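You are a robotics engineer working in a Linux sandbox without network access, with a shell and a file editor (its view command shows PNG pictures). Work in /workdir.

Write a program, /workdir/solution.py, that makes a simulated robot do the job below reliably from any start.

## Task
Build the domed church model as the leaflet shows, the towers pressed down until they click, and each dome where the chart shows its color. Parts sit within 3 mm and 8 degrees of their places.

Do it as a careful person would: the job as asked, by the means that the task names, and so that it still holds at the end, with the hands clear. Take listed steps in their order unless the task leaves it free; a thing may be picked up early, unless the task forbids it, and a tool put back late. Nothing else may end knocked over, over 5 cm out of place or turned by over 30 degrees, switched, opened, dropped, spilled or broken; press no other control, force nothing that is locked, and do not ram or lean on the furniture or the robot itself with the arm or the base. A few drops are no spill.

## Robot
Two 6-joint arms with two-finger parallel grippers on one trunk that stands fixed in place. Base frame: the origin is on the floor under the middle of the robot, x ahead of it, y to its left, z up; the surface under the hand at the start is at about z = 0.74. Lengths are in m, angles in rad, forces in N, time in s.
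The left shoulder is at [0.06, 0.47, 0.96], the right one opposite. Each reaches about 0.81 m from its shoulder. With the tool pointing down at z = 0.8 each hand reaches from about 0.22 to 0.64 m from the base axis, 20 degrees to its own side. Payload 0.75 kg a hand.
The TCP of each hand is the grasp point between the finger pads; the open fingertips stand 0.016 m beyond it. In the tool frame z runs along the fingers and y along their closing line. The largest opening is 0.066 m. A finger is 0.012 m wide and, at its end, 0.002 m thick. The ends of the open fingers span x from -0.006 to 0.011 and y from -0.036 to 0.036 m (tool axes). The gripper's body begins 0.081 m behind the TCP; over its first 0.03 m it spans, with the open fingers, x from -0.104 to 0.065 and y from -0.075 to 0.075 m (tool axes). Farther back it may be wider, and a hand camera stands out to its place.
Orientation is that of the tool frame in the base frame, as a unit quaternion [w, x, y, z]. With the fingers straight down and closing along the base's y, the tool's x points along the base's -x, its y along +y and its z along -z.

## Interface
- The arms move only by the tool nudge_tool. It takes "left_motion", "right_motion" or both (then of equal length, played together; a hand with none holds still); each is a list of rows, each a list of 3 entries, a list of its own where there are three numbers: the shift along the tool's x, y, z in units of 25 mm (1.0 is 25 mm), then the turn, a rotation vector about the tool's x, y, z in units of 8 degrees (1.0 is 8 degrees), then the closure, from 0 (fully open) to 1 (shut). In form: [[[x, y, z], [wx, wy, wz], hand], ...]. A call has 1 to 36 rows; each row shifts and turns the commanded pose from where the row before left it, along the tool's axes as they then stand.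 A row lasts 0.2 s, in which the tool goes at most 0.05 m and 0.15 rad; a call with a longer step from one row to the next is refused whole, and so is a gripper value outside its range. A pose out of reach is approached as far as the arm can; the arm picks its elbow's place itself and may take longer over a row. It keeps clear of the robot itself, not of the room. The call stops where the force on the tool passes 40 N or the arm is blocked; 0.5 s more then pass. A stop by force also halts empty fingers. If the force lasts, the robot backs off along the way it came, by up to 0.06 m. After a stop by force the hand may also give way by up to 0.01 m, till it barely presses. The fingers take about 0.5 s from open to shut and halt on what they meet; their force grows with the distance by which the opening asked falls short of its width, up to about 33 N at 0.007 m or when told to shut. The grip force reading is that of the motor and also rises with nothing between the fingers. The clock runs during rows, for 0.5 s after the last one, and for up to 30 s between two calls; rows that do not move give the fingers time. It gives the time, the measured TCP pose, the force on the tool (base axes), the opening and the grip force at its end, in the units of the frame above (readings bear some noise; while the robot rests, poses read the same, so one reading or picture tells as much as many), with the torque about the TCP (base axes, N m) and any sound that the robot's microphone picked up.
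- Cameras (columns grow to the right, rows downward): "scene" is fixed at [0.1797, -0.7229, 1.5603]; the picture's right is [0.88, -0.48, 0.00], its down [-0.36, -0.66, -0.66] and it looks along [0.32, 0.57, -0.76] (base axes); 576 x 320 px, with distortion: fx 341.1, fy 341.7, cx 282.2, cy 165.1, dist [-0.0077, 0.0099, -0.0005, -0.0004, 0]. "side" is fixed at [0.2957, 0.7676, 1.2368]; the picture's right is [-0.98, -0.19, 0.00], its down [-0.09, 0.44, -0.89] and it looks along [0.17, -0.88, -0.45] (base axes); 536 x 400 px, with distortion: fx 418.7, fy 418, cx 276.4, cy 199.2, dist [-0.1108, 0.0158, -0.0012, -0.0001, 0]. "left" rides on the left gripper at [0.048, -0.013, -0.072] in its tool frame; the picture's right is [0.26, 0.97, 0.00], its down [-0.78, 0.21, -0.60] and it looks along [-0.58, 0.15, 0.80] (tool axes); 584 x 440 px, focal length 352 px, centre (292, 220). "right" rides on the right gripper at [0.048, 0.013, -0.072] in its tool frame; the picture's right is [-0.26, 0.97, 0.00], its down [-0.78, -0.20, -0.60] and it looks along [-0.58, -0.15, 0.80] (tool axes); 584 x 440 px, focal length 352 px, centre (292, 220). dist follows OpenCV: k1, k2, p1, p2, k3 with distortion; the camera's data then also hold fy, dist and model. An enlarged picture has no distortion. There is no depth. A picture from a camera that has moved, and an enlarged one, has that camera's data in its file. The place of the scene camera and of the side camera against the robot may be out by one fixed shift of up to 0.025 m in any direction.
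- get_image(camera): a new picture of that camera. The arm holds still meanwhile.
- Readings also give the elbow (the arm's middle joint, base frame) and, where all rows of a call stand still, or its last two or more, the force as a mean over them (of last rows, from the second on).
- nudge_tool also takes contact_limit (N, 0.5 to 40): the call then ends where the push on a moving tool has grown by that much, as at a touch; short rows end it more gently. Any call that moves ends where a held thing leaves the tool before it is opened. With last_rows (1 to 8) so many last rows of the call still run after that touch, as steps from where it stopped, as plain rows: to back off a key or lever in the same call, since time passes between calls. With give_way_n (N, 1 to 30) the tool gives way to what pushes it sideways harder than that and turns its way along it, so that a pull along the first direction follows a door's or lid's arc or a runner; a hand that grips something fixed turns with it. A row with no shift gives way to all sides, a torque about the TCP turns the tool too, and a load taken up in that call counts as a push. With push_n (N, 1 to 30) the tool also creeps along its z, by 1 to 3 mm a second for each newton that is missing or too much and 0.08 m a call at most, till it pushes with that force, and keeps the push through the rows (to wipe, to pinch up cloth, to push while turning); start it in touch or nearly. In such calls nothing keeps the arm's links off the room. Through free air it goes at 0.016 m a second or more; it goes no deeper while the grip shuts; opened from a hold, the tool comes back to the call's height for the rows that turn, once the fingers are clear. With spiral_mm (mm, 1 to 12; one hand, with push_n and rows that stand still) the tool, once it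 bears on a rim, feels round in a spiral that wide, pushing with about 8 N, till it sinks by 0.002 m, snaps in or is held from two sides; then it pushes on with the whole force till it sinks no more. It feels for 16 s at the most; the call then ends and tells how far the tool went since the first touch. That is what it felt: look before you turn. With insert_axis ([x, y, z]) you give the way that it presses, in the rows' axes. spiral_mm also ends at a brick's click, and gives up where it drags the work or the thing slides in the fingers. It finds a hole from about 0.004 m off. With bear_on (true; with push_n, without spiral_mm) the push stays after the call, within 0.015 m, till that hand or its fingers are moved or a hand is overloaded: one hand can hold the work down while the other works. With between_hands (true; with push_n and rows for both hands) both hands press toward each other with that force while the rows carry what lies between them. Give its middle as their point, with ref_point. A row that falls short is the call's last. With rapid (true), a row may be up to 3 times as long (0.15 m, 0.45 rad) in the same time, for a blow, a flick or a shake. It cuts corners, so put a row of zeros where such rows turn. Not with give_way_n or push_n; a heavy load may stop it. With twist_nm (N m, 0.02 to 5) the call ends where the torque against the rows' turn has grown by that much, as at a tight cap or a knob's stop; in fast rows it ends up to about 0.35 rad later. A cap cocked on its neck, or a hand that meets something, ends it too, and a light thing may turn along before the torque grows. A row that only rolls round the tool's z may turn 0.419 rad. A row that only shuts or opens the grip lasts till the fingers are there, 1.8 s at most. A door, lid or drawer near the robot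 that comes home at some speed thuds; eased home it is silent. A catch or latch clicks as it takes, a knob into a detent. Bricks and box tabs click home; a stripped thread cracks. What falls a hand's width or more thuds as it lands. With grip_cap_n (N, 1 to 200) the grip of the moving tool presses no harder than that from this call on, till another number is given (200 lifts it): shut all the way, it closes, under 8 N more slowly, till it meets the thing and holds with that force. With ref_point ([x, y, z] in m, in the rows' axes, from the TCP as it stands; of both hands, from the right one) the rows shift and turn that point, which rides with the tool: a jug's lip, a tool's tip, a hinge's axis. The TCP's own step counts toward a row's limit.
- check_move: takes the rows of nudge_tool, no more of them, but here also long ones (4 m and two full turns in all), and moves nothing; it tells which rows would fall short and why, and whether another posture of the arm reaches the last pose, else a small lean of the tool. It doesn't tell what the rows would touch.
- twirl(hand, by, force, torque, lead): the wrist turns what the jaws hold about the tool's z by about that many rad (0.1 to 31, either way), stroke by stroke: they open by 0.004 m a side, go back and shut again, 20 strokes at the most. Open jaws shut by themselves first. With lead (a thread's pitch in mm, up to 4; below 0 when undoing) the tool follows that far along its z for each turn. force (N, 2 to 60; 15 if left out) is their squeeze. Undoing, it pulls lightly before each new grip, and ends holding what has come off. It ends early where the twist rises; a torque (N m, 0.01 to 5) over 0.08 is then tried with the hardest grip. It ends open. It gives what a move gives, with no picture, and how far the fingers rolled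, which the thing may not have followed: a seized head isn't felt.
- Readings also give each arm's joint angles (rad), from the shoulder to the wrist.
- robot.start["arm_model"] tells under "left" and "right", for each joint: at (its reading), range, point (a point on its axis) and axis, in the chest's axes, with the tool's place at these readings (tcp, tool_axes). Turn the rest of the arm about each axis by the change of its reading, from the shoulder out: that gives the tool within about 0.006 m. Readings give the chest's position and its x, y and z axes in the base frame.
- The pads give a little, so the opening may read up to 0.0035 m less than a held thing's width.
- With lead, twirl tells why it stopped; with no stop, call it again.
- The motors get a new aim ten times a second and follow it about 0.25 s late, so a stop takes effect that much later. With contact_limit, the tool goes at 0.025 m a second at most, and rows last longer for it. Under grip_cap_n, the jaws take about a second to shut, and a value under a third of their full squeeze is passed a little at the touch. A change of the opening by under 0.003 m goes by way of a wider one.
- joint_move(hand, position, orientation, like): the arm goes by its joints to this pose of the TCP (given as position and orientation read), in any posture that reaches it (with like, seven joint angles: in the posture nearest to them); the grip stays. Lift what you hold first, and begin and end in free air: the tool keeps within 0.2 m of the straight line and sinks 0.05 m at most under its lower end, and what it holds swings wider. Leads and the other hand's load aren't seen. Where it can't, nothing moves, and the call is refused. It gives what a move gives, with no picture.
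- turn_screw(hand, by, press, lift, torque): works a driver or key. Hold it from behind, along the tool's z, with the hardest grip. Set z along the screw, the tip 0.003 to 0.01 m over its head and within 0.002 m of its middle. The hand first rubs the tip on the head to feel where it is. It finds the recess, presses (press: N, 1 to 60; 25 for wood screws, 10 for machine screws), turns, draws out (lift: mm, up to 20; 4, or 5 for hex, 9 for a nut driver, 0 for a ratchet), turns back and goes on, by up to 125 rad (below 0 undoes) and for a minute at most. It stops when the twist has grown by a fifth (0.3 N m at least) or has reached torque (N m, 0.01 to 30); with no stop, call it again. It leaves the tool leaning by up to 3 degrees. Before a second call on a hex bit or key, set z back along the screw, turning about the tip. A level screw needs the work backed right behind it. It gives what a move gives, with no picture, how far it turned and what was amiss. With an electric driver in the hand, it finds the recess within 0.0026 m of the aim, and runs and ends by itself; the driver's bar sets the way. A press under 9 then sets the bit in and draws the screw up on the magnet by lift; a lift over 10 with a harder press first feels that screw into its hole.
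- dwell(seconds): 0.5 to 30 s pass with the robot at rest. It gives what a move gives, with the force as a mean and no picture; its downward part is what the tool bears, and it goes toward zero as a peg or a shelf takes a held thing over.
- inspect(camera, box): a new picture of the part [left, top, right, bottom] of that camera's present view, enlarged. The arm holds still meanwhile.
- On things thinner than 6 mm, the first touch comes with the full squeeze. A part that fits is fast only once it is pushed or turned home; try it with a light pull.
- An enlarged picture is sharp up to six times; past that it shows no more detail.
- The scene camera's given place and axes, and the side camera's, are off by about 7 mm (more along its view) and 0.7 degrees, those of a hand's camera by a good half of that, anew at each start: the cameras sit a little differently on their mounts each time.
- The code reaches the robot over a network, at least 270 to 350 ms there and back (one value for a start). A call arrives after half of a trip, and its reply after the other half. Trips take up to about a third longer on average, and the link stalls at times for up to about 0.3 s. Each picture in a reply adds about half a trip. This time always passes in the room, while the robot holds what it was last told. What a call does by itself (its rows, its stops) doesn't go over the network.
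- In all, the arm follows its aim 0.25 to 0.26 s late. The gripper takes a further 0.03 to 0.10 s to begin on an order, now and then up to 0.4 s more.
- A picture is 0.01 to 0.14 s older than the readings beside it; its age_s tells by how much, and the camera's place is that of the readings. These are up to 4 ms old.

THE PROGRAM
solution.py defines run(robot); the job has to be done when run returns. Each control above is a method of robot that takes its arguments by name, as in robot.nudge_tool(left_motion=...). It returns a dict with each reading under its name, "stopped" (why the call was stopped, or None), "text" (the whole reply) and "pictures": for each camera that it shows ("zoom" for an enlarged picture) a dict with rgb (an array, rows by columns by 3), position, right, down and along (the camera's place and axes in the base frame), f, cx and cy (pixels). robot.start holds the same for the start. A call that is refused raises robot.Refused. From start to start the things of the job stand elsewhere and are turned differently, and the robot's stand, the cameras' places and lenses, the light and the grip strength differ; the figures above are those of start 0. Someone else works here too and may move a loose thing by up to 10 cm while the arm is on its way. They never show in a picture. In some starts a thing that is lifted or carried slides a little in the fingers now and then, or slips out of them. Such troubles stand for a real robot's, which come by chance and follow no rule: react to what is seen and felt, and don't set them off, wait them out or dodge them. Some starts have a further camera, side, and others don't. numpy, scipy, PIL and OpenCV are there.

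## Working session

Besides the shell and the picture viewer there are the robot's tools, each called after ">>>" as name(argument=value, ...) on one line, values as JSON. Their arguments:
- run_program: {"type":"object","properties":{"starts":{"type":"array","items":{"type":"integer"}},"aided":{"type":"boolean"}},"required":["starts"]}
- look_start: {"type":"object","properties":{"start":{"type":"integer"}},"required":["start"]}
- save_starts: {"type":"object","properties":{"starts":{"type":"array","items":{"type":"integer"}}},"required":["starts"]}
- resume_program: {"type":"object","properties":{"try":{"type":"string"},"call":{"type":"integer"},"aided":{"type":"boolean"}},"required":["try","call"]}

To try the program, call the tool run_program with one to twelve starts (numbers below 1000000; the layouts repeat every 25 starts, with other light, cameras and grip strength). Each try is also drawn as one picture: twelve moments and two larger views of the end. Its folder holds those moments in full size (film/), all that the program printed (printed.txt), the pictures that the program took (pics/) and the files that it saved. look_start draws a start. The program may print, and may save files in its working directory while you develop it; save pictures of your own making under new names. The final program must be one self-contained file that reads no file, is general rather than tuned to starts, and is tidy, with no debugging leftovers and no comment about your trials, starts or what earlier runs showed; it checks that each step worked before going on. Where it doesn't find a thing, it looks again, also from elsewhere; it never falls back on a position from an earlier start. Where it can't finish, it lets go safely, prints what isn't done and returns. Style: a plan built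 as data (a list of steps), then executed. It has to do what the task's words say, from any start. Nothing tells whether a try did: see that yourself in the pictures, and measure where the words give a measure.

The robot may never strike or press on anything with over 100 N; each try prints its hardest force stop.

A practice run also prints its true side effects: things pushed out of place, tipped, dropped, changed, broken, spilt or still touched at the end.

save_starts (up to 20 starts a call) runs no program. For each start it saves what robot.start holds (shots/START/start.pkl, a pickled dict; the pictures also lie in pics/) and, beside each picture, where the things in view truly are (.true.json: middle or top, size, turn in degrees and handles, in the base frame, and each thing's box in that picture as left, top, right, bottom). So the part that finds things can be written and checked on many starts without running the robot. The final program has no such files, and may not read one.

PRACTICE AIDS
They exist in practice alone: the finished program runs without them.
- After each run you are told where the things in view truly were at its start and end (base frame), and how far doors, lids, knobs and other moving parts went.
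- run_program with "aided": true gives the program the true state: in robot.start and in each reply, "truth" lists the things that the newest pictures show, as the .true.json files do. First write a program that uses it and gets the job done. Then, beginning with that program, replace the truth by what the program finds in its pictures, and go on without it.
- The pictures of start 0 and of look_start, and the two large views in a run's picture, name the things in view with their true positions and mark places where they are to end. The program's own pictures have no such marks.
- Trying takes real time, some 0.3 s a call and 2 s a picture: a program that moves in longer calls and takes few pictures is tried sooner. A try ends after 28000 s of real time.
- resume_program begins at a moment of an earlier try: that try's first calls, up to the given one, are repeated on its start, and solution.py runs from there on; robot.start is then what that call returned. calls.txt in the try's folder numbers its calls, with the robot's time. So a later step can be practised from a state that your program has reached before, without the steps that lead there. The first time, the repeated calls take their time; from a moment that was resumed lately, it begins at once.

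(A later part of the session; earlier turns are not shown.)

```bash
cd /workdir; cat src/80_build*
```

```text
# ---------------------------------------------------------------------------
# Doing the work
# ---------------------------------------------------------------------------

# Where the left hand looks from: x, y, heading and lean (degrees); the right hand mirrors it
LOOKOUTS = np.array([(0.30, 0.05, 0, -10), (0.30, 0.28, 0, -15), (0.40, 0.18, 70, 0), (0.48, 0.24, 0, -5),
                     (0.42, 0.40, -60, 0), (0.55, 0.42, -110, 0), (0.52, 0.50, 0, -12), (0.30, 0.52, 0, -15)])
OTHER_LOOKOUTS = LOOKOUTS + (0.03, 0.05, -25, -3)

# Where the load is aimed at its peg, try by try: away from the shoulder, and across (mm)
TRIES = [(0, 0), (0, 0), (-1, 0), (1, 0), (0, 0.8), (0, -0.8), (-1.8, 0), (1.8, 0),
         (-1, 1), (-1, -1), (1, 1), (1, -1), (-2.8, 0), (2.8, 0)]
MOST_MOVES, MOST_SETBACKS, MOST_STALLS = 70, 18, 4


def lookout(hand, x, y, heading, lean):
    return pose([x, y * SIDE[hand], 1.05], pointing(heading * DEG * SIDE[hand], lean * DEG))


def aligned(frame, target, sided):
    """The target's pose, turned about its axis to be as near to the frame as the part's shape allows."""
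    turn = target[:3, :3].T @ frame[:3, :3]
    spin = np.arctan2(turn[1, 0] - turn[0, 1], turn[0, 0] + turn[1, 1])
    return target @ upright(np.zeros(3), spin - wrap(spin, np.pi / 4) if sided else spin)


def standoff(part, grip):
    """How far over the grip the fingers are well clear of the part."""
    kind = KINDS[part.kind]
    return (kind.radius if is_lying(part.frame) else kind.height - grip.height) * MM + 0.035


class Builder:
    def __init__(self, robot):
        self.calibration = Calibration(robot.start)
        self.arms = {hand: Arm(robot, hand, self.calibration) for hand in HANDS}
        self.planner = Planner(self.calibration)
        self.scene = None
        self.unseen = []  # built steps that the last look round did not bear out
        self.doubted = []  # steps whose sites have once seemed to be gone
        self.busy = "right"  # the hand that is not parked
        self.load = None  # the part in that hand, with its pose in the tool's axes
        self.grip = None  # where that part is held
        self.attempt = None  # the pose at which that hand is trying to take or fit a part
        self.moves = 0

    @property
    def arm(self):
        return self.arms[self.busy]

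    # --- getting about ---

    def outline(self):
        spheres = hand_spheres(self.busy, self.arm.opening())
        if self.load:
            spheres = np.vstack([spheres, part_spheres(KINDS[self.load.kind], self.load.frame)])
        return spheres

    def go(self, tool):
        arm = self.arm
        if self.scene is None:
            return arm.follow([arm.joints_for(tool)])
        for leg in self.planner.route(self.scene, arm.hand, arm.tool(), tool, self.outline()):
            if np.abs(leg - arm.joints()).max() > 0.01:
                arm.follow(leg, 0.04 if self.load else 0.07)

    def park(self):
        self.go(lookout(self.busy, *LOOKOUTS[-1]))

    def use(self, hand):
        if hand != self.busy:
            self.park()
            self.busy = hand

    def go_over(self, tool, height, scene):
        self.go(self.planner.vantage(scene, self.busy, tool, height, self.outline()))

    def hover(self, tool, height):
        """Goes to this height over the pose, from above, so that the joints are set for going on down."""
        for rise, step in ((height + 0.012, 0.02), (height, 0.01)):
            self.arm.slide(shifted(tool, UP * rise), step)

    def rise(self, height):
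        tool = self.arm.tool()
        self.arm.follow(self.planner.ascent(self.busy, tool, tool[2, 3] + height, 0)[1:], 0.025)

    # --- taking stock ---

    def look_around(self, lookouts):
        views = []
        for hand in HANDS:
            self.use(hand)
            for place in lookouts[::SIDE[hand]]:
                self.go(self.calibration.within_reach(hand, lookout(hand, *place)))
                if self.arm.closure:
                    self.arm.set_opening(FULL_OPENING)
                views.append(self.arm.look())
        return views

    def reframe(self, views):
        self.calibration.solve(6)
        for view in views:
            view.frame = self.calibration.camera(view.hand, view.joints)

    def calibrate(self, views):
        """Fits the arms' hidden errors to what they saw of their fingers, the base and the parts."""
        calibration = self.calibration
        own = {hand: [view for view in views if view.hand == hand] for hand in HANDS}
        for hand in HANDS:
            fingers = find_jaws(own[hand], spread(6 * MM, 0.6 * DEG)).frame
            calibration.mount[hand] = inverse(fingers)
            calibration.mount_prior[hand] = inverse(fingers), spread(1.5 * MM, 0.35 * DEG)
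            for view in own[hand]:
                view.foreground, view.depth = [(view.foreground[0][0], fingers)], None
                view.frame = calibration.camera(hand, view.joints)
        fits = find_base(views)
        if {view.hand for view, _ in fits} != set(HANDS):
            raise Trouble("the base is not in sight")
        calibration.add(on_table(fits[0][0].frame @ fits[0][1].frame), fits)
        self.reframe(views)
        base = calibration.stands[0]
        for name, spot in find_parts(views, small_things(views, base), [step.kind for step in STEPS])[0]:
            calibration.add(*standing_pose(views, name, spot))
        self.reframe(views)
        for hand in HANDS:
            for view in own[hand]:
                view.foreground = [(view.foreground[0][0], inverse(calibration.mount[hand]))]
            fingers = find_jaws(own[hand], spread(3 * MM, 0.1 * DEG)).frame
            calibration.jaws[hand] = calibration.mount[hand] @ fingers
            calibration.mount[hand] = inverse(fingers)
        return on_table(calibration.stands[0])

    def take_stock(self):
        """Looks the table over; if a part is not found, once more from elsewhere."""
        views, first = self.look_around(LOOKOUTS), self.scene is None
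        if first:
            base = self.calibrate(views)
            self.scene = Scene(base, (), (), [], *table_limits(views, base))
        self.scene, self.unseen = revised(self.scene, views, first)
        if self.scene.missing() or self.unseen:
            self.scene, self.unseen = revised(self.scene, self.look_around(OTHER_LOOKOUTS), False)

    # --- measuring at close range ---

    def see_part(self, part, doubt):
        """The part as it is before the open hand."""
        view, kind, others = self.arm.look(), KINDS[part.kind], self.scene.without(part).things()
        fit = fit_part(view, kind, part.frame, others, doubt)
        frame = view.frame @ fit.frame
        if fit.score < 0.08 or unlikeness(view, kind, frame, others) > 0.8 and fit.score < 0.2:
            raise Misplaced(f"the {part.kind} is not where it was")
        return Part(part.kind, aligned(part.frame, frame, kind.sided))

    def see_load(self, view):
        """Measures how the part lies in the fingers; False if that cannot be made out."""
        (name, held), mount, others = self.load, self.calibration.mount[self.busy], self.scene.things()
        kind, tool, pads = KINDS[name], view.frame @ inverse(mount), pads_of(self.grip)
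        fit = fit_load(view, kind, tool, held, pads, others)
        if fit.score < 0.2:  # it may have slid down, or swung about the pads
            guesses = [held @ pose(-UP * slide * MM) for slide in (8, 16, 24) if kind.sided]
            guesses += [pose(pads, rot([0, swing * DEG, 0])) @ pose(-pads) @ held for swing in (-30, -15, 15, 30)]
            fits = [fit_load(view, kind, tool, guess, pads, others) for guess in guesses]
            fit = max([fit] + [other for other in fits if other.score > fit.score + 0.08], key=lambda fit: fit.score)
        if fit.score < 0.05:
            return not kind.sided and unlikeness(view, kind, tool @ held, others) < 0.6
        self.load = Part(name, mount @ fit.frame)
        self.grip = self.grip._replace(height=carry(inverse(self.load.frame), pads)[2] / MM)
        return True

    def see_site(self, view, step, site, doubt, least):
        """Measures where the step's site is, from as much of the model as the view shows.

        A fit with less than the least score calls for a look round, but only once for each step.
        """
        others = [(KINDS[part.kind].solids, part.frame) for part in self.scene.loose]
        if self.load:
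            others.append((KINDS[self.load.kind].solids, self.arm.tool() @ self.load.frame))
        model = [(solids, inverse(site_in_base(step)) @ place) for solids, place in self.scene.model()]
        fit = fit_in_room(view, model, site, spread(doubt, [0.3 * DEG, 0.3 * DEG, doubt / 0.2]), others,
                          levels=(4, 2, 1) if doubt > 2 * MM else (2, 1))
        if fit.score < least and fit.seen > 250 and step not in self.doubted:
            self.doubted.append(step)
            raise Trouble("the base is not where it was")
        if fit.score < 0.15:
            return site
        site = view.frame @ fit.frame
        self.scene = self.scene._replace(base=on_table(on_table(site) @ inverse(site_in_base(step))))
        return site

    # --- handling ---

    def holds_well(self):
        opening = self.arm.opening()
        return opening > 0.001 and abs(opening + 0.0015 - self.grip.width * MM) < 0.005

    def check_grip(self):
        if not self.holds_well():
            raise Trouble(f"the {self.load.kind} is not held as it should be")

    def reach_for(self, part, hold):
        """Brings the open fingers down round the part; gives the part as seen from close by."""
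        arm, pads, play, allowance = self.arm, pads_of(hold.grip), hold.grip.play * MM, np.zeros(3)
        part = self.see_part(part, 5 * MM)
        for attempt in range(4):
            self.hover(shifted(part.frame @ hold.take, allowance), 0.014)
            part = self.see_part(part, 2 * MM)
            goal = carry(part.frame, UP * hold.grip.height * MM)
            arm.descend(pads, goal + allowance, -0.8 * play)
            miss = carry(arm.tool(), pads) - goal
            if np.hypot(*miss[:2]) < 1.8 * MM and abs(miss[2]) < play * (1 + attempt / 5):
                return part
            allowance[:2] -= np.clip(0.5 * miss[:2], -1.5 * MM, 1.5 * MM)
        raise Trouble(f"the fingers do not get round the {part.kind}")

    def pick(self, part, hold):
        self.use(hold.hand)
        arm, scene, self.grip = self.arm, self.scene, hold.grip
        arm.set_opening(grip_opening(hold.grip), rest=3)
        self.attempt = part.frame @ hold.take
        self.go_over(self.attempt, standoff(part, hold.grip), scene.without(part))
        self.scene = scene.without(part)
        try:
            part = self.reach_for(part, hold)
        except Trouble as trouble:
            self.scene = scene._replace(refuted=scene.refuted + (part.frame,) * isinstance(trouble, Misplaced))
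            raise
        held = inverse(arm.tool()) @ part.frame
        arm.set_opening(hold.grip.width * MM + 0.003, rest=2)
        arm.set_opening(0, rest=5)
        self.load = Part(part.kind, shifted(held, [0, -carry(held, UP * hold.grip.height * MM)[1], 0]))
        self.check_grip()
        self.attempt = None
        self.rise(0.03)
        self.check_grip()

    def carrying(self, target):
        """The tool's pose that puts the load at the target."""
        frame = aligned(self.arm.tool() @ self.load.frame, target, KINDS[self.load.kind].sided)
        return frame @ inverse(self.load.frame)

    def load_over(self, target):
        """The load's pose in the target's axes."""
        return inverse(target) @ self.arm.tool() @ self.load.frame

    def let_go(self):
        """Opens the fingers; gives the part as it was left."""
        part = Part(self.load.kind, self.arm.tool() @ self.load.frame)
        self.load = None
        self.arm.set_opening(self.arm.opening() + FINGER_ROOM + 0.001)
        return part

    def set_down(self, tool, frame):
        """Stands or lays the load at this pose on the table, with the tool about as given."""
        arm = self.arm
        self.attempt = tool
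        self.go_over(tool, 0.04, self.scene)
        sure = self.see_load(arm.look()) and self.holds_well()
        self.hover(self.carrying(frame), 0.012 if sure else 0.03)
        trail = arm.trail()
        arm.descend(self.load.frame[:3, 3], frame[:3, 3], 0.003 if sure else 0.02)
        arm.relax(trail)
        if sure and (arm.tool() @ self.load.frame - frame)[2, 3] > 0.007:
            raise Trouble(f"the {self.load.kind} does not get down to the table")
        part = self.let_go()
        self.rise(standoff(part, self.grip) - 0.012)
        self.scene = self.scene.with_part(Part(part.kind, part.frame if is_lying(frame) else on_table(part.frame)))

    def sight_on(self, step, site, doubt, least):
        self.check_grip()
        view = self.arm.look()
        if not self.see_load(view):
            raise Trouble(f"the {step.kind} cannot be made out in the fingers")
        return self.see_site(view, step, site, doubt, least)

    def thread(self, step, site):
        """Lowers the load on to its peg, with a new aim whenever it lands on top."""
        arm, peg, first = self.arm, step.peg * MM, site
        for out, across in TRIES:
            self.hover(self.carrying(site), peg + 0.015)
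            site = self.sight_on(step, shifted(first, (site - first)[:3, 3] * (1, 1, 0)), 1.2 * MM, 0.15)
            if tilt_of(self.load_over(site)) > 2.5 * DEG:
                self.hover(self.carrying(site), peg + 0.015)
            # the arm gives way outwards as the part lands, the more so if the hand leans
            miss = (rot(UP * azimuth(self.busy, site[:3, 3])) @ (out - 0.4, across, 0)
                    - arm.tool()[:3, 2] * (1.3, 1.3, 0))
            trail = arm.trail()
            arm.descend(self.load.frame[:3, 3], carry(site, UP * peg) + miss * MM, peg + 0.003)
            if arm.clicked() or self.load_over(site)[2, 3] < peg - 0.004:
                return site
            arm.relax(trail)
            self.rise(0.012)
        raise Trouble(f"the {step.kind} does not go on to its peg")

    def mount(self, hold, step):
        arm, site, clicks = self.arm, self.scene.site(step), step.kind.endswith("tower")
        self.attempt = site @ hold.put
        self.go_over(self.attempt, step.peg * MM + 0.04, self.scene)
        arm.heard = []
        site = self.thread(step, self.sight_on(step, site, 4 * MM, 0.24))
        for _ in range(6 if clicks else 2):
            if not (arm.clicked() if clicks else self.load_over(site)[2, 3] < 1.5 * MM):
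                arm.press(4)
        if clicks and not arm.clicked():
            raise Trouble(f"the {step.kind} does not click")
        part, before = self.let_go(), self.scene
        self.scene = before.with_steps([step])
        if not self.sits_well(step, site) or clicks and not arm.clicked():
            self.scene = before.with_part(part)
            raise Trouble(f"the {step.kind} does not sit well")
        self.rise(standoff(part, self.grip) - 0.012)

    def sits_well(self, step, site):
        """Whether the part between the open fingers is seen to be down on its peg."""
        view, kind, others = self.arm.look(), KINDS[step.kind], self.scene.without_step(step).things()
        site = self.see_site(view, step, site, 2 * MM, 0)
        fit = fit_in_room(view, [(kind.solids, ALONE)], site, spread([MM, MM, 4 * MM], 1.5 * DEG), others)
        frame = view.frame @ fit.frame
        off = inverse(site) @ frame
        return unlikeness(view, kind, frame, others) < 0.75 and off[2, 3] < 4.5 * MM and tilt_of(off) < 7 * DEG

    # --- the job ---

    def clear_hand(self):
        """Gets the hand empty and out from among the parts."""
        if self.load and self.arm.opening() > 0.001:
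            kind = KINDS[self.load.kind]
            if not self.holds_well() and kind.tip:  # it has slid down, and hangs by its top
                drop = kind.tip.height - self.grip.height
                self.load, self.grip = Part(self.load.kind, self.load.frame @ pose(-UP * drop * MM)), kind.tip
            self.rise(0.035)
            frame = self.planner.way_aside(self.scene, self.busy, self.load, self.grip)
            self.set_down(frame @ inverse(self.load.frame), frame)
        self.load = None
        if self.arm.tool()[2, 3] < 0.97:
            self.rise(0.05)

    def carry_out(self, move):
        self.moves += 1
        self.pick(move.part, move.hold)
        if isinstance(move.goal, Step):
            self.mount(move.hold, move.goal)
        else:
            self.set_down(move.goal @ move.hold.put, move.goal)
        self.attempt = None

    def work(self):
        """Looks the table over and does the steps that are left, until it sees that none is."""
        self.take_stock()
        while (todo := self.scene.todo()) and self.moves < MOST_MOVES:
            self.carry_out(self.planner.next_move(self.scene, todo))
            if not self.scene.todo():
                self.take_stock()

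    def succeeds(self, *actions):
        """Does these in turn, and notes the trouble if one fails."""
        try:
            for action in actions:
                action()
        except Trouble as trouble:
            print("Setback:", trouble)
            if self.attempt is not None:
                self.planner.failures.append((self.busy, self.attempt))
            self.attempt = None
            return False
        return True

    def build(self):
        setbacks = []  # how many moves had been begun at each of them
        while len(setbacks) < MOST_SETBACKS and setbacks.count(self.moves) < MOST_STALLS:
            if self.succeeds(self.clear_hand, self.work):
                break
            setbacks.append(self.moves)
        any(self.succeeds(self.clear_hand, self.park) for _ in range(3))
        built = self.scene.built if self.scene else ()
        if left := [step.kind for step in STEPS if step not in built or step in self.unseen]:
            print("Not done, or not seen to be:", ", ".join(left))
        else:
            print("The model is built.")


def run(robot):
    Builder(robot).build()
```

```bash
cd /workdir; cat src/65_scene.py src/70_moves.py
```

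```text
# ---------------------------------------------------------------------------
# The plan, and what stands where
# ---------------------------------------------------------------------------

Step = namedtuple("Step", "kind site peg")  # the site in the base's axes, and its peg's height (mm)


def on_deck(kind, column, row, *below):
    """Columns run from left to right and rows from the steps to the back, as on the chart."""
    x, y = DECK_MIDDLE + PEG_PITCH * np.array([column, row])
    return Step(kind, (x, y, DECK_TOP + sum(KINDS[name].seat for name in below)), 9 if below else 12)


# The leaflet's stages; the order within a stage is free.
PLAN = [
    [on_deck("short tower", column, row) for column, row in ((-1, -1), (1, -1), (-1, 1), (1, 1))],
    [on_deck("tall tower", column, row) for column, row in ((0, -1), (-1, 0), (1, 0), (0, 1))],
    [on_deck("central tower", 0, 0)],
    [on_deck("purple dome", -1, -1, "short tower"), on_deck("pink dome", 1, -1, "short tower"),
     on_deck("yellow dome", -1, 1, "short tower"), on_deck("teal dome", 1, 1, "short tower")],
    [on_deck("orange dome", 0, -1, "tall tower"), on_deck("green dome", -1, 0, "tall tower"),
     on_deck("blue dome", 1, 0, "tall tower"), on_deck("red dome", 0, 1, "tall tower")],
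    [on_deck("tent spire", 0, 0, "central tower")],
    [Step("tree", (*TREE_SPOT, PLAZA_TOP), 12), on_deck("gold dome", 0, 0, "central tower", "tent spire")],
]
STEPS = [step for stage in PLAN for step in stage]

Part = namedtuple("Part", "kind frame")


def site_in_base(step):
    return upright(np.array(step.site) * MM, np.pi / 8)


class Scene(namedtuple("Scene", "base built loose clutter table_edge easel_foot refuted", defaults=[()])):
    """The base's pose, the steps done, the loose parts, and what else is on the table.

    refuted: the poses at which a hand has looked for a part in vain.
    """

    def site(self, step):
        return self.base @ site_in_base(step)

    def model(self):
        return [(BASE, ALONE)] + [(KINDS[step.kind].plain, site_in_base(step)) for step in self.built]

    def things(self):
        return ([(solids, self.base @ place) for solids, place in self.model()]
                + [(KINDS[part.kind].solids, part.frame) for part in self.loose])

    def without(self, part):
        """The scene less this part, be it loose or built in."""
        return self._replace(
            loose=tuple(other for other in self.loose if other is not part),
            built=tuple(step for step in self.built if not np.array_equal(self.site(step), part.frame)))

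    def with_part(self, part):
        x, y = part.frame[:2, 3]
        foot = np.maximum(self.easel_foot, (np.abs(MAP_YS - y) < 0.025) * (x + 0.025))
        return self._replace(loose=self.loose + (part,), easel_foot=foot)

    def with_steps(self, steps):
        return self._replace(built=self.built + tuple(steps))

    def without_step(self, step):
        return self._replace(built=tuple(other for other in self.built if other != step))

    def todo(self):
        """The open steps of the first stage that has any."""
        return next(filter(None, ([step for step in stage if step not in self.built] for stage in PLAN)), [])

    def free_sites(self):
        """The lowest site that is still free at each place."""
        lowest = {step.site[:2]: step for step in STEPS[::-1] if step not in self.built}
        return [self.site(step) for step in lowest.values()]

    def is_on_base(self, part):
        return over_base(self.base, carry(part.frame, UP * KINDS[part.kind].body.height * MM), 0)

    def is_stray(self, part):
        """Whether the part has fallen over, or on to the base."""
        return self.is_on_base(part) or not is_standing(part.frame)

    def neighbours(self, part):
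        """What stands near the part, as piles from the top down; the model counts only for a stray part."""
        piles = [[other] for other in self.without(part).loose]
        if self.is_stray(part):
            piles += [[Part(step.kind, self.site(step)) for step in self.built[::-1] if step.site[:2] == place]
                      for place in sorted({step.site[:2] for step in self.built})]
        reach = 0.11 if self.is_on_base(part) else 0.17
        return [pile for pile in piles if np.linalg.norm((pile[0].frame - part.frame)[:2, 3]) < reach]

    def missing(self):
        """The parts that are neither built in nor known to be loose."""
        wanted = Counter(step.kind for step in STEPS if step not in self.built)
        return list((wanted - Counter(part.kind for part in self.loose)).elements())

    def columns(self):
        """Upright cylinders (x, y, top, radius) that hold everything but the base and the easels."""
        columns = [(x, y, TABLE_Z + 0.055, 0.028) for x, y, _ in self.clutter]
        columns += [(*self.site(step)[:3, 3] + UP * step.peg * MM, 0.008)
                    for step in STEPS if step.peg == 12 and step not in self.built]
        for name, frame in list(self.loose) + [(step.kind, self.site(step)) for step in self.built]:
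            kind, tilt = KINDS[name], tilt_of(frame)
            levels = list(kind.outline)
            if not is_standing(frame):
                levels += [(levels[0][0] * share, kind.radius) for share in (0, 0.25, 0.5, 0.75)]
            columns += [(*carry(frame, UP * z * MM) + UP * radius * MM * np.sin(tilt), radius * MM)
                        for z, radius in levels]
        return np.array(columns)

    def distance(self, points):
        """How far points are from the table, all that is on it, and the robot's stand (m)."""
        x, y, z = np.moveaxis(np.float32(points), -1, 0)
        foot = self.easel_foot[np.clip((y - MAP_YS[0]) / CELL, 0, len(MAP_YS) - 1).astype(int)]
        nearest = np.minimum(z - TABLE_Z, np.maximum(0.9 * (foot - x) + 0.38 * (z - TABLE_Z), z - 1.02))
        own_stand = np.hypot(np.maximum(x - 0.1, 0), np.maximum(z - 0.75, 0)) - 0.105
        own_shoulders = np.maximum(np.hypot(x - SHOULDER["left"][0], np.abs(y) - SHOULDER["left"][1]) - 0.09, z - 1.02)
        nearest, within = np.min([nearest, own_stand, own_shoulders], 0), carry(inverse(self.base), points)
        for middle, half, top in ((0, (127.5, 116.5), PLAZA_TOP), (DECK_MIDDLE, 97, DECK_TOP),
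                                  ((DECK_MIDDLE[0], -100), (26, 12), 31)):
            beside = (np.abs(within[..., :2] / MM - middle) - half).max(-1) * MM
            nearest = np.minimum(nearest, np.maximum(beside, within[..., 2] - top * MM))
        for cx, cy, top, radius in self.columns():
            low = (z < top + 0.03) & (np.abs(x - cx) < 0.055)
            beside = np.hypot(x[low] - cx, y[low] - cy) - radius
            nearest[low] = np.minimum(nearest[low], np.maximum(beside, z[low] - top))
        return nearest


def base_in(views, scene):
    """The base's pose: near where it was if the views bear that out, else wherever its deck shows."""
    near = nearest_views(views, scene.base[:3, 3], 6)
    fits = [(view, fit_in_room(view, scene.model(), scene.base, spread(6 * MM, 2 * DEG))) for view in near]
    if np.median([fit.score for _, fit in fits]) < 0.35:
        fits = find_base(views)
    if not fits:
        raise Trouble("the base is not in sight")
    twists = [twist_between(scene.base, view.frame @ fit.frame) for view, fit in fits]
    return on_table(nudged(scene.base, np.median(twists, 0)))


def revised(scene, views, first):
    """The scene as the views show it now, and the built steps that they do not bear out.

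    What is not in its place is looked for elsewhere; a step is undone if its part turns up there.
    """
    if not first:
        scene = scene._replace(base=base_in(views, scene))
    for part in scene.loose:
        refuted = any(part.frame is frame for frame in scene.refuted)
        if refuted or not is_there(views, *part, scene.without(part).things()):
            scene = scene.without(part)
    unseen = [step for step in scene.built
              if not is_there(views, step.kind, scene.site(step), scene.without_step(step).things())]
    known = [] if first else scene.things()
    tops = [site[:3, 3] for site in scene.free_sites()]
    spots = things_on_base(views, scene.base, known, tops) if known else []
    spots += [spot for spot in small_things(views, scene.base, 0.012 if first else 0.004)
              if all(np.linalg.norm(spot - part.frame[:3, 3]) > 0.025 for part in scene.loose)]
    names = scene.missing() + [step.kind for step in unseen]
    found, others = find_parts(views, spots, names, known, scene.clutter)
    for name, spot in found:
        if name not in scene.missing():
            scene = scene.without_step(next(step for step in unseen if step.kind == name and step in scene.built))
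        frame = standing_pose(views, name, spot)[0] if first else likeliest_pose(views, name, spot, known, scene.refuted)
        scene = scene.with_part(Part(name, frame))
    return scene._replace(clutter=[spot for spot in others if spot[0] > 0.3]), unseen


# ---------------------------------------------------------------------------
# Choosing grips and ways
# ---------------------------------------------------------------------------

LEANS = np.r_[-45, -40, -35, -20:61:5, 80:156:15] * DEG  # the steepest ones serve for parts that have fallen over
ROLLS = np.array([0, -12, 12]) * DEG  # round parts may be held with one finger higher than the other
FINGER_ROOM = 0.014  # how much wider than a part the fingers open
DETOUR = 1.0  # what it costs to set a part down and take it anew
HOPELESS = 50.0

# take, put: the tool's pose in the part's axes; the goal is a step, or a pose on the table
Hold = namedtuple("Hold", "hand grip take put cost")
Move = namedtuple("Move", "part hold goal")
Options = namedtuple("Options", "grips tools costs")


def lattice(xs, ys, zs):
    return list(itertools.product(*(np.linspace(low, high, int((high - low) / 19) + 2)
                                    for low, high in (xs, ys, zs))))


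def hand_spheres(hand, opening):
    """Spheres (x, y, z, radius) in the tool's axes that outline the hand."""
    body = (lattice((-20, 18), (-75, 75), (-95, -77)) + lattice((-38, 25), (-33, 33), (-125, -107))
            + lattice((-120, -66), (-22, 22), (-113, -95))
            + lattice((41, 65), np.array([-12, 12]) - 15 * SIDE[hand], (-94, -70)))
    edges = [solid.corners[:4] * (1 - share) + solid.corners[4:] * share
             for solid in finger_solids(opening) for share in (0, 0.1, 0.2, 0.35, 0.5, 0.65, 0.8, 1, 1.1)]
    fingers = np.vstack([np.vstack([corners, corners[1::2].mean(0)]) for corners in edges])
    wrist = [(0, 0, z, 42) for z in (-160, -190, -220)]
    return np.vstack([np.c_[body, np.full(len(body), 4)], np.c_[fingers, np.zeros(len(fingers))], wrist]) * MM


def part_spheres(kind, held):
    """Spheres in the tool's axes that outline a part held at this pose."""
    points = [np.vstack([ring(kind.radius * 0.8, z), UP * z]) for z in np.linspace(0, kind.height * 0.7, 3)]
    return np.c_[carry(held, np.vstack(points) * MM), np.full(27, 0.002)]


def clearance(scene, tools, joints, spheres):
    """For each tool pose, the least distance of the hand and the forearm from the scene."""
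    points = spheres[:, :3] @ tools[:, :3, :3].swapaxes(1, 2) + tools[:, None, :3, 3]
    back = -arm_direction(joints[:, 0], joints[:, 1] + joints[:, 2])
    wrist = tools[:, :3, 3] - tools[:, :3, 2] * WRIST_TO_TCP
    forearm = wrist[:, None] + back[:, None] * np.arange(0.03, 0.25, 0.03)[:, None]
    radii = np.r_[spheres[:, 3], np.full(forearm.shape[1], 0.036)]
    return (scene.distance(np.concatenate([points, forearm], 1)) - radii).min(1)


def grip_opening(grip):
    return grip.width * MM + FINGER_ROOM


def pads_of(grip):
    """Where the pads meet the part, in the tool's axes."""
    return np.array([3, 0, grip.depth]) * MM


def tool_on(grip, heading, lean, roll):
    """The tool's pose in the part's axes."""
    rotation = rot(UP * heading) @ rot([roll, 0, 0]) @ pointing(0, lean)
    return pose(UP * grip.height * MM - rotation @ pads_of(grip), rotation)


@functools.cache
def postures(grip, sided):
    """The tool's poses for this grip: for each roll and lean, from all sides."""
    slim = grip.width < 15
    headings, rolls = np.arange(0, 360, 45 if sided and not slim else 15) * DEG, [0] if sided or slim else ROLLS
    return np.array([[tool_on(grip, heading, lean, roll) for heading in headings] for roll in rolls for lean in LEANS])


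def join(taking, putting):
    """The best hold that serves both for taking a part and for putting it down."""
    total = taking.costs + putting.costs
    best = np.unravel_index(total.argmin(), total.shape)
    return Hold(HANDS[best[0]], taking.grips[best[1]], taking.tools[best], putting.tools[best], total[best])


def least_cost(taking, putting):
    """What it costs at the least to change the hold on the way."""
    return taking.costs.min() + DETOUR + putting.costs.min()


def free_spots(scene, count=10):
    """Open places on the table, well apart from each other; first those that both hands reach."""
    spots = np.array([(x, y, TABLE_Z) for x in np.arange(max(scene.table_edge + 0.035, 0.3), 0.56, 0.01)
                      for y in np.arange(-0.4, 0.401, 0.01)])
    level = scene.columns()
    room = (np.linalg.norm(spots[:, None, :2] - level[:, :2], axis=2) - level[:, 3]).min(1)
    far = np.max([np.linalg.norm(spots - SHOULDER[hand], axis=1) for hand in HANDS], 0)
    merit = np.minimum(room, 0.06) - 0.2 * np.maximum(far - 0.6, 0)
    merit[(room < 0.032) | over_base(scene.base, spots, 0.032)] = -np.inf
    merit[over_base(scene.base, spots, 0.05)] -= 0.01
    while count and merit.max() > -np.inf:
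        spot = spots[merit.argmax()]
        merit[np.linalg.norm(spots - spot, axis=1) < 0.04] = -np.inf
        count -= 1
        yield spot


class Planner:
    def __init__(self, calibration):
        self.calibration = calibration
        self.failures = []  # (hand, tool pose) of grips that have not worked

    def effort(self, scene, hand, grip, tools, fitting):
        """What it costs to have the open hand at each of these poses; fitting a part asks more."""
        above = tools + np.outer(np.r_[UP * (0.03 if fitting else 0.012), 0], [0, 0, 0, 1])
        lean, roll = np.arccos(np.clip(-tools[:, 2, 2], -1, 1)), np.abs(tools[:, 2, 1])
        joints = self.calibration.joints_for(hand, tools)
        room = np.minimum(leeway(joints), leeway(self.calibration.joints_for(hand, above)))
        askew = wrap(np.arctan2(-tools[:, 0, 1], tools[:, 1, 1]) - joints[:, 0])
        cost = ((lean / ((32 if fitting else 60) * DEG)) ** 2 + 3 * roll + 0.15 * askew ** 2
                + 0.4 * np.exp(-np.abs(room) / 0.1) + 1.5 * np.exp(-np.abs(room) / 0.015)
                + 0.15 * (tools[:, 2, 0] < -0.01)
                + (0.8 if fitting else 0.3) * np.exp((JOINT_LOW[2] - joints[:, 2]) / 0.15))
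        for other, tool in self.failures:
            off = np.abs(tools - tool)
            cost += (other == hand) * (off.max((1, 2)) < 0.1) * (off[:, :3, 3].max(1) < 0.015)
        good = (room > 0) & (lean < 64 * DEG) & (roll < 0.3)
        gap = clearance(scene, tools[good], joints[good], hand_spheres(hand, grip_opening(grip)))
        cost[~good] = np.inf
        cost[good] += np.where(gap > 0.002, 4 * np.exp(-gap / 0.004), np.inf)
        return cost

    def options(self, scene, name, frame, fitting=False):
        """For each hand and posture, the best side from which to hold a part at this pose, and its cost."""
        kind, grips, best, least = KINDS[name], [], [], []
        for grip, extra in ((kind.body, 0), (kind.tip, np.inf if fitting else 1.0)):
            if grip:
                tools = postures(grip, kind.sided)
                costs = np.array([self.effort(scene, hand, grip, (frame @ tools).reshape(-1, 4, 4), fitting)
                                  for hand in HANDS]).reshape(2, *tools.shape[:2])
                grips += [grip] * len(tools)
                best.append(tools[np.arange(len(tools)), costs.argmin(2)])
                least.append(costs.min(2) + extra)
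        return Options(grips, np.hstack(best), np.hstack(least))

    def taking(self, scene, part):
        return self.options(scene.without(part), *part)

    def by_way_of(self, scene, part, frames, onward):
        """The best move of the part to one of these poses on the table, and its cost with what follows."""
        taking, best = self.taking(scene, part), (np.inf, None)
        for frame in frames:
            there = self.options(scene.without(part), part.kind, frame)
            hold = join(taking, there)
            if hold.cost + DETOUR < best[0]:
                total = hold.cost + DETOUR + onward(frame, there)
                best = min(best, (total, Move(part, hold, frame)), key=lambda way: way[0])
        return best

    def by_way_of_table(self, scene, part, onward):
        """The same, for standing the part on a free spot."""
        frames = [upright(spot, np.pi / 8) for spot in free_spots(scene.without(part))]
        return self.by_way_of(scene, part, frames, onward)

    def out_of_the_way(self, scene, part, later):
        """The move that stands the part where it is easily taken in the later scene."""
        return self.by_way_of_table(
            scene, part, lambda frame, _: self.options(later, part.kind, frame).costs.min())[1]

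    def turned_round(self, scene, part):
        """The move that lays a fallen part down again, so that it can then be stood up."""
        spots = list(free_spots(scene.without(part), 5))
        standing = [self.options(scene.without(part), part.kind, upright(spot, np.pi / 8)) for spot in spots]
        frames = [lying_at(KINDS[part.kind], spot, heading * DEG) for spot in spots for heading in range(0, 360, 45)]
        return self.by_way_of(scene, part, frames, lambda _, there: min(join(there, up).cost for up in standing))[1]

    def stood_up(self, scene, part):
        """The move that stands a stray part on the table, or prepares for that."""
        move = (self.out_of_the_way(scene, part, scene.without(part)) or self.turned_round(scene, part)
                or self.make_room(scene, part, min(self.taking(scene, part).costs.min() - DETOUR, 5)))
        if not move:
            raise Trouble(f"no grip stands the {part.kind} on the table")
        return move

    def out_from_behind(self, scene, part, todo):
        """The move, if any is needed, that fetches a part before these steps shut it in behind the model."""
        alone = scene._replace(loose=())
        later = self.options(alone.with_steps(todo), *part).costs.min()
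        if later <= 3 or later <= self.options(alone, *part).costs.min() + DETOUR:
            return None
        if self.taking(scene, part).costs.min() + DETOUR >= later:
            return self.make_room(scene, part, later - DETOUR)
        return self.out_of_the_way(scene, part, scene.without(part).with_steps(todo))

    def rescue(self, scene, todo):
        """The move, if any, that has to come before these steps."""
        if strays := [part for part in scene.loose if scene.is_stray(part)]:
            return self.stood_up(scene, min(strays, key=lambda part: self.taking(scene, part).costs.min()))
        near = [part for part in scene.loose if over_base(scene.base, part.frame[:3, 3], 0.14)]
        return next(filter(None, (self.out_from_behind(scene, part, todo) for part in near)), None)

    def make_room(self, scene, part, cost=np.inf):
        """The move, if there is one, that takes away a neighbour which makes taking the part cost so much."""
        for count in (1, 2, 3):
            for piles in itertools.combinations(scene.neighbours(part), count):
                if self.taking(functools.reduce(Scene.without, itertools.chain(*piles), scene), part).costs.min() < cost:
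                    for other, *_ in piles:
                        if move := self.out_of_the_way(scene, other, scene.without(other)):
                            return move
        return None

    def next_step(self, scene, todo):
        """The step that the others would hinder most, a part for it, and the options at both ends."""
        putting = {step: self.options(scene, step.kind, scene.site(step), True) for step in todo}

        def urgency(step):
            crowded = scene.with_steps(other for other in todo if other is not step)
            last = self.options(crowded, step.kind, scene.site(step), True).costs.min()
            return min(last, HOPELESS) - 0.9 * min(putting[step].costs.min(), HOPELESS)

        step = max(todo, key=urgency)
        alike = [other for other in todo if other.kind == step.kind]
        parts = [part for part in scene.loose if part.kind == step.kind]
        if len(parts) < len(alike):
            raise Trouble(f"a {step.kind} is not in sight")
        taking = [self.taking(scene, part) for part in parts]
        costs = [[min(join(take, putting[other]).cost, least_cost(take, putting[other]), HOPELESS)
                  for take in taking] for other in alike]
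        chosen = linear_sum_assignment(costs)[1][alike.index(step)]
        return step, parts[chosen], taking[chosen], putting[step]

    def next_move(self, scene, todo):
        """A part, a hold, and the step or the pose on the table that the part is to go to."""
        if move := self.rescue(scene, todo):
            return move
        step, part, taking, putting = self.next_step(scene, todo)
        hold = join(taking, putting)
        if hold.cost > least_cost(taking, putting):
            cost, move = self.by_way_of_table(scene, part, lambda _, there: join(there, putting).cost)
            if cost < hold.cost:
                return move
        if hold.cost < np.inf:
            return Move(part, hold, step)
        if taking.costs.min() == np.inf and (move := self.make_room(scene, part)):
            return move
        raise Trouble(f"no grip gets the {step.kind} to its place")

    def way_aside(self, scene, hand, load, grip):
        """The pose on the table at which the part in the hand is best set down."""
        kind, spots = KINDS[load.kind], list(free_spots(scene))
        for place in (upright, functools.partial(lying_at, kind)):
            frames = np.array([place(spot, yaw * DEG) for spot in spots for yaw in range(0, 360, 15)])
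            costs = self.effort(scene, hand, grip, frames.reshape(-1, 4, 4) @ inverse(load.frame), False)
            if costs.min(initial=np.inf) < np.inf:
                return frames[costs.argmin()]
        raise Trouble(f"there is no room to set the {load.kind} down")

    def gaps(self, scene, hand, joints, spheres):
        tools = np.array([self.calibration.true_tool(hand, angles) for angles in joints])
        return clearance(scene, tools, joints, spheres)

    def vantage(self, scene, hand, tool, height, spheres):
        """A pose this far over the given one; a leaning hand draws back, so that its camera sees the spot."""
        back = tool[:3, 2] * (1, 1, 0) * height / tool[2, 2] * (tool[2, 0] < 0)
        for share in (1, 0.5, 0):
            line = [self.calibration.within_reach(hand, shifted(tool, offset))
                    for offset in np.linspace(UP * 0.026, UP * height + share * back, 6)]
            joints = self.calibration.joints_for(hand, np.array(line))
            if leeway(joints).min() >= 0 and self.gaps(scene, hand, joints, spheres).min() > 0.008:
                break
        return line[-1]

    def ascent(self, hand, tool, height, inward):
        """Joint vectors that lift the tool to this height and then draw it in."""
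        rise = max(height - tool[2, 3], 0)
        lifted = [shifted(tool, UP * z) for z in np.linspace(0, rise, int(rise / 0.015) + 2)]
        tools = [self.calibration.within_reach(hand, frame) for frame in lifted]
        tools += [self.calibration.within_reach(hand, lifted[-1], pull) for pull in np.arange(inward, 0, -0.03)[::-1]]
        return self.calibration.joints_for(hand, np.array(tools))

    def route(self, scene, hand, start, goal, spheres):
        """The lowest clear way between two tool poses: up, across and down, as joint vectors."""
        best = -np.inf, None
        lowest = min(start[2, 3], goal[2, 3])
        for height, inward in itertools.product(np.arange(lowest, max(lowest, 1.13) + 0.01, 0.025), (0, 0.06, 0.12)):
            up, down = (self.ascent(hand, tool, height, inward) for tool in (start, goal))
            if leeway(np.vstack([up, down])).min() < -0.05:
                continue
            across = np.linspace(up[-1], down[-1], int(np.abs(up[-1] - down[-1]).max() / 0.04) + 2)
            over, *ends = (self.gaps(scene, hand, leg, spheres) for leg in (across, up, down))
            margin = min(over.min() - 0.024, *(gap.min() - min(gap[0] - 0.003, 0.015) for gap in ends))
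            if margin > best[0]:
                best = margin, (up[1:], across[-1:], down[-2::-1])
            if margin >= 0:
                break
        if best[0] < -0.012:
            raise Trouble("there is no clear way for the hand")
        return best[1]
```

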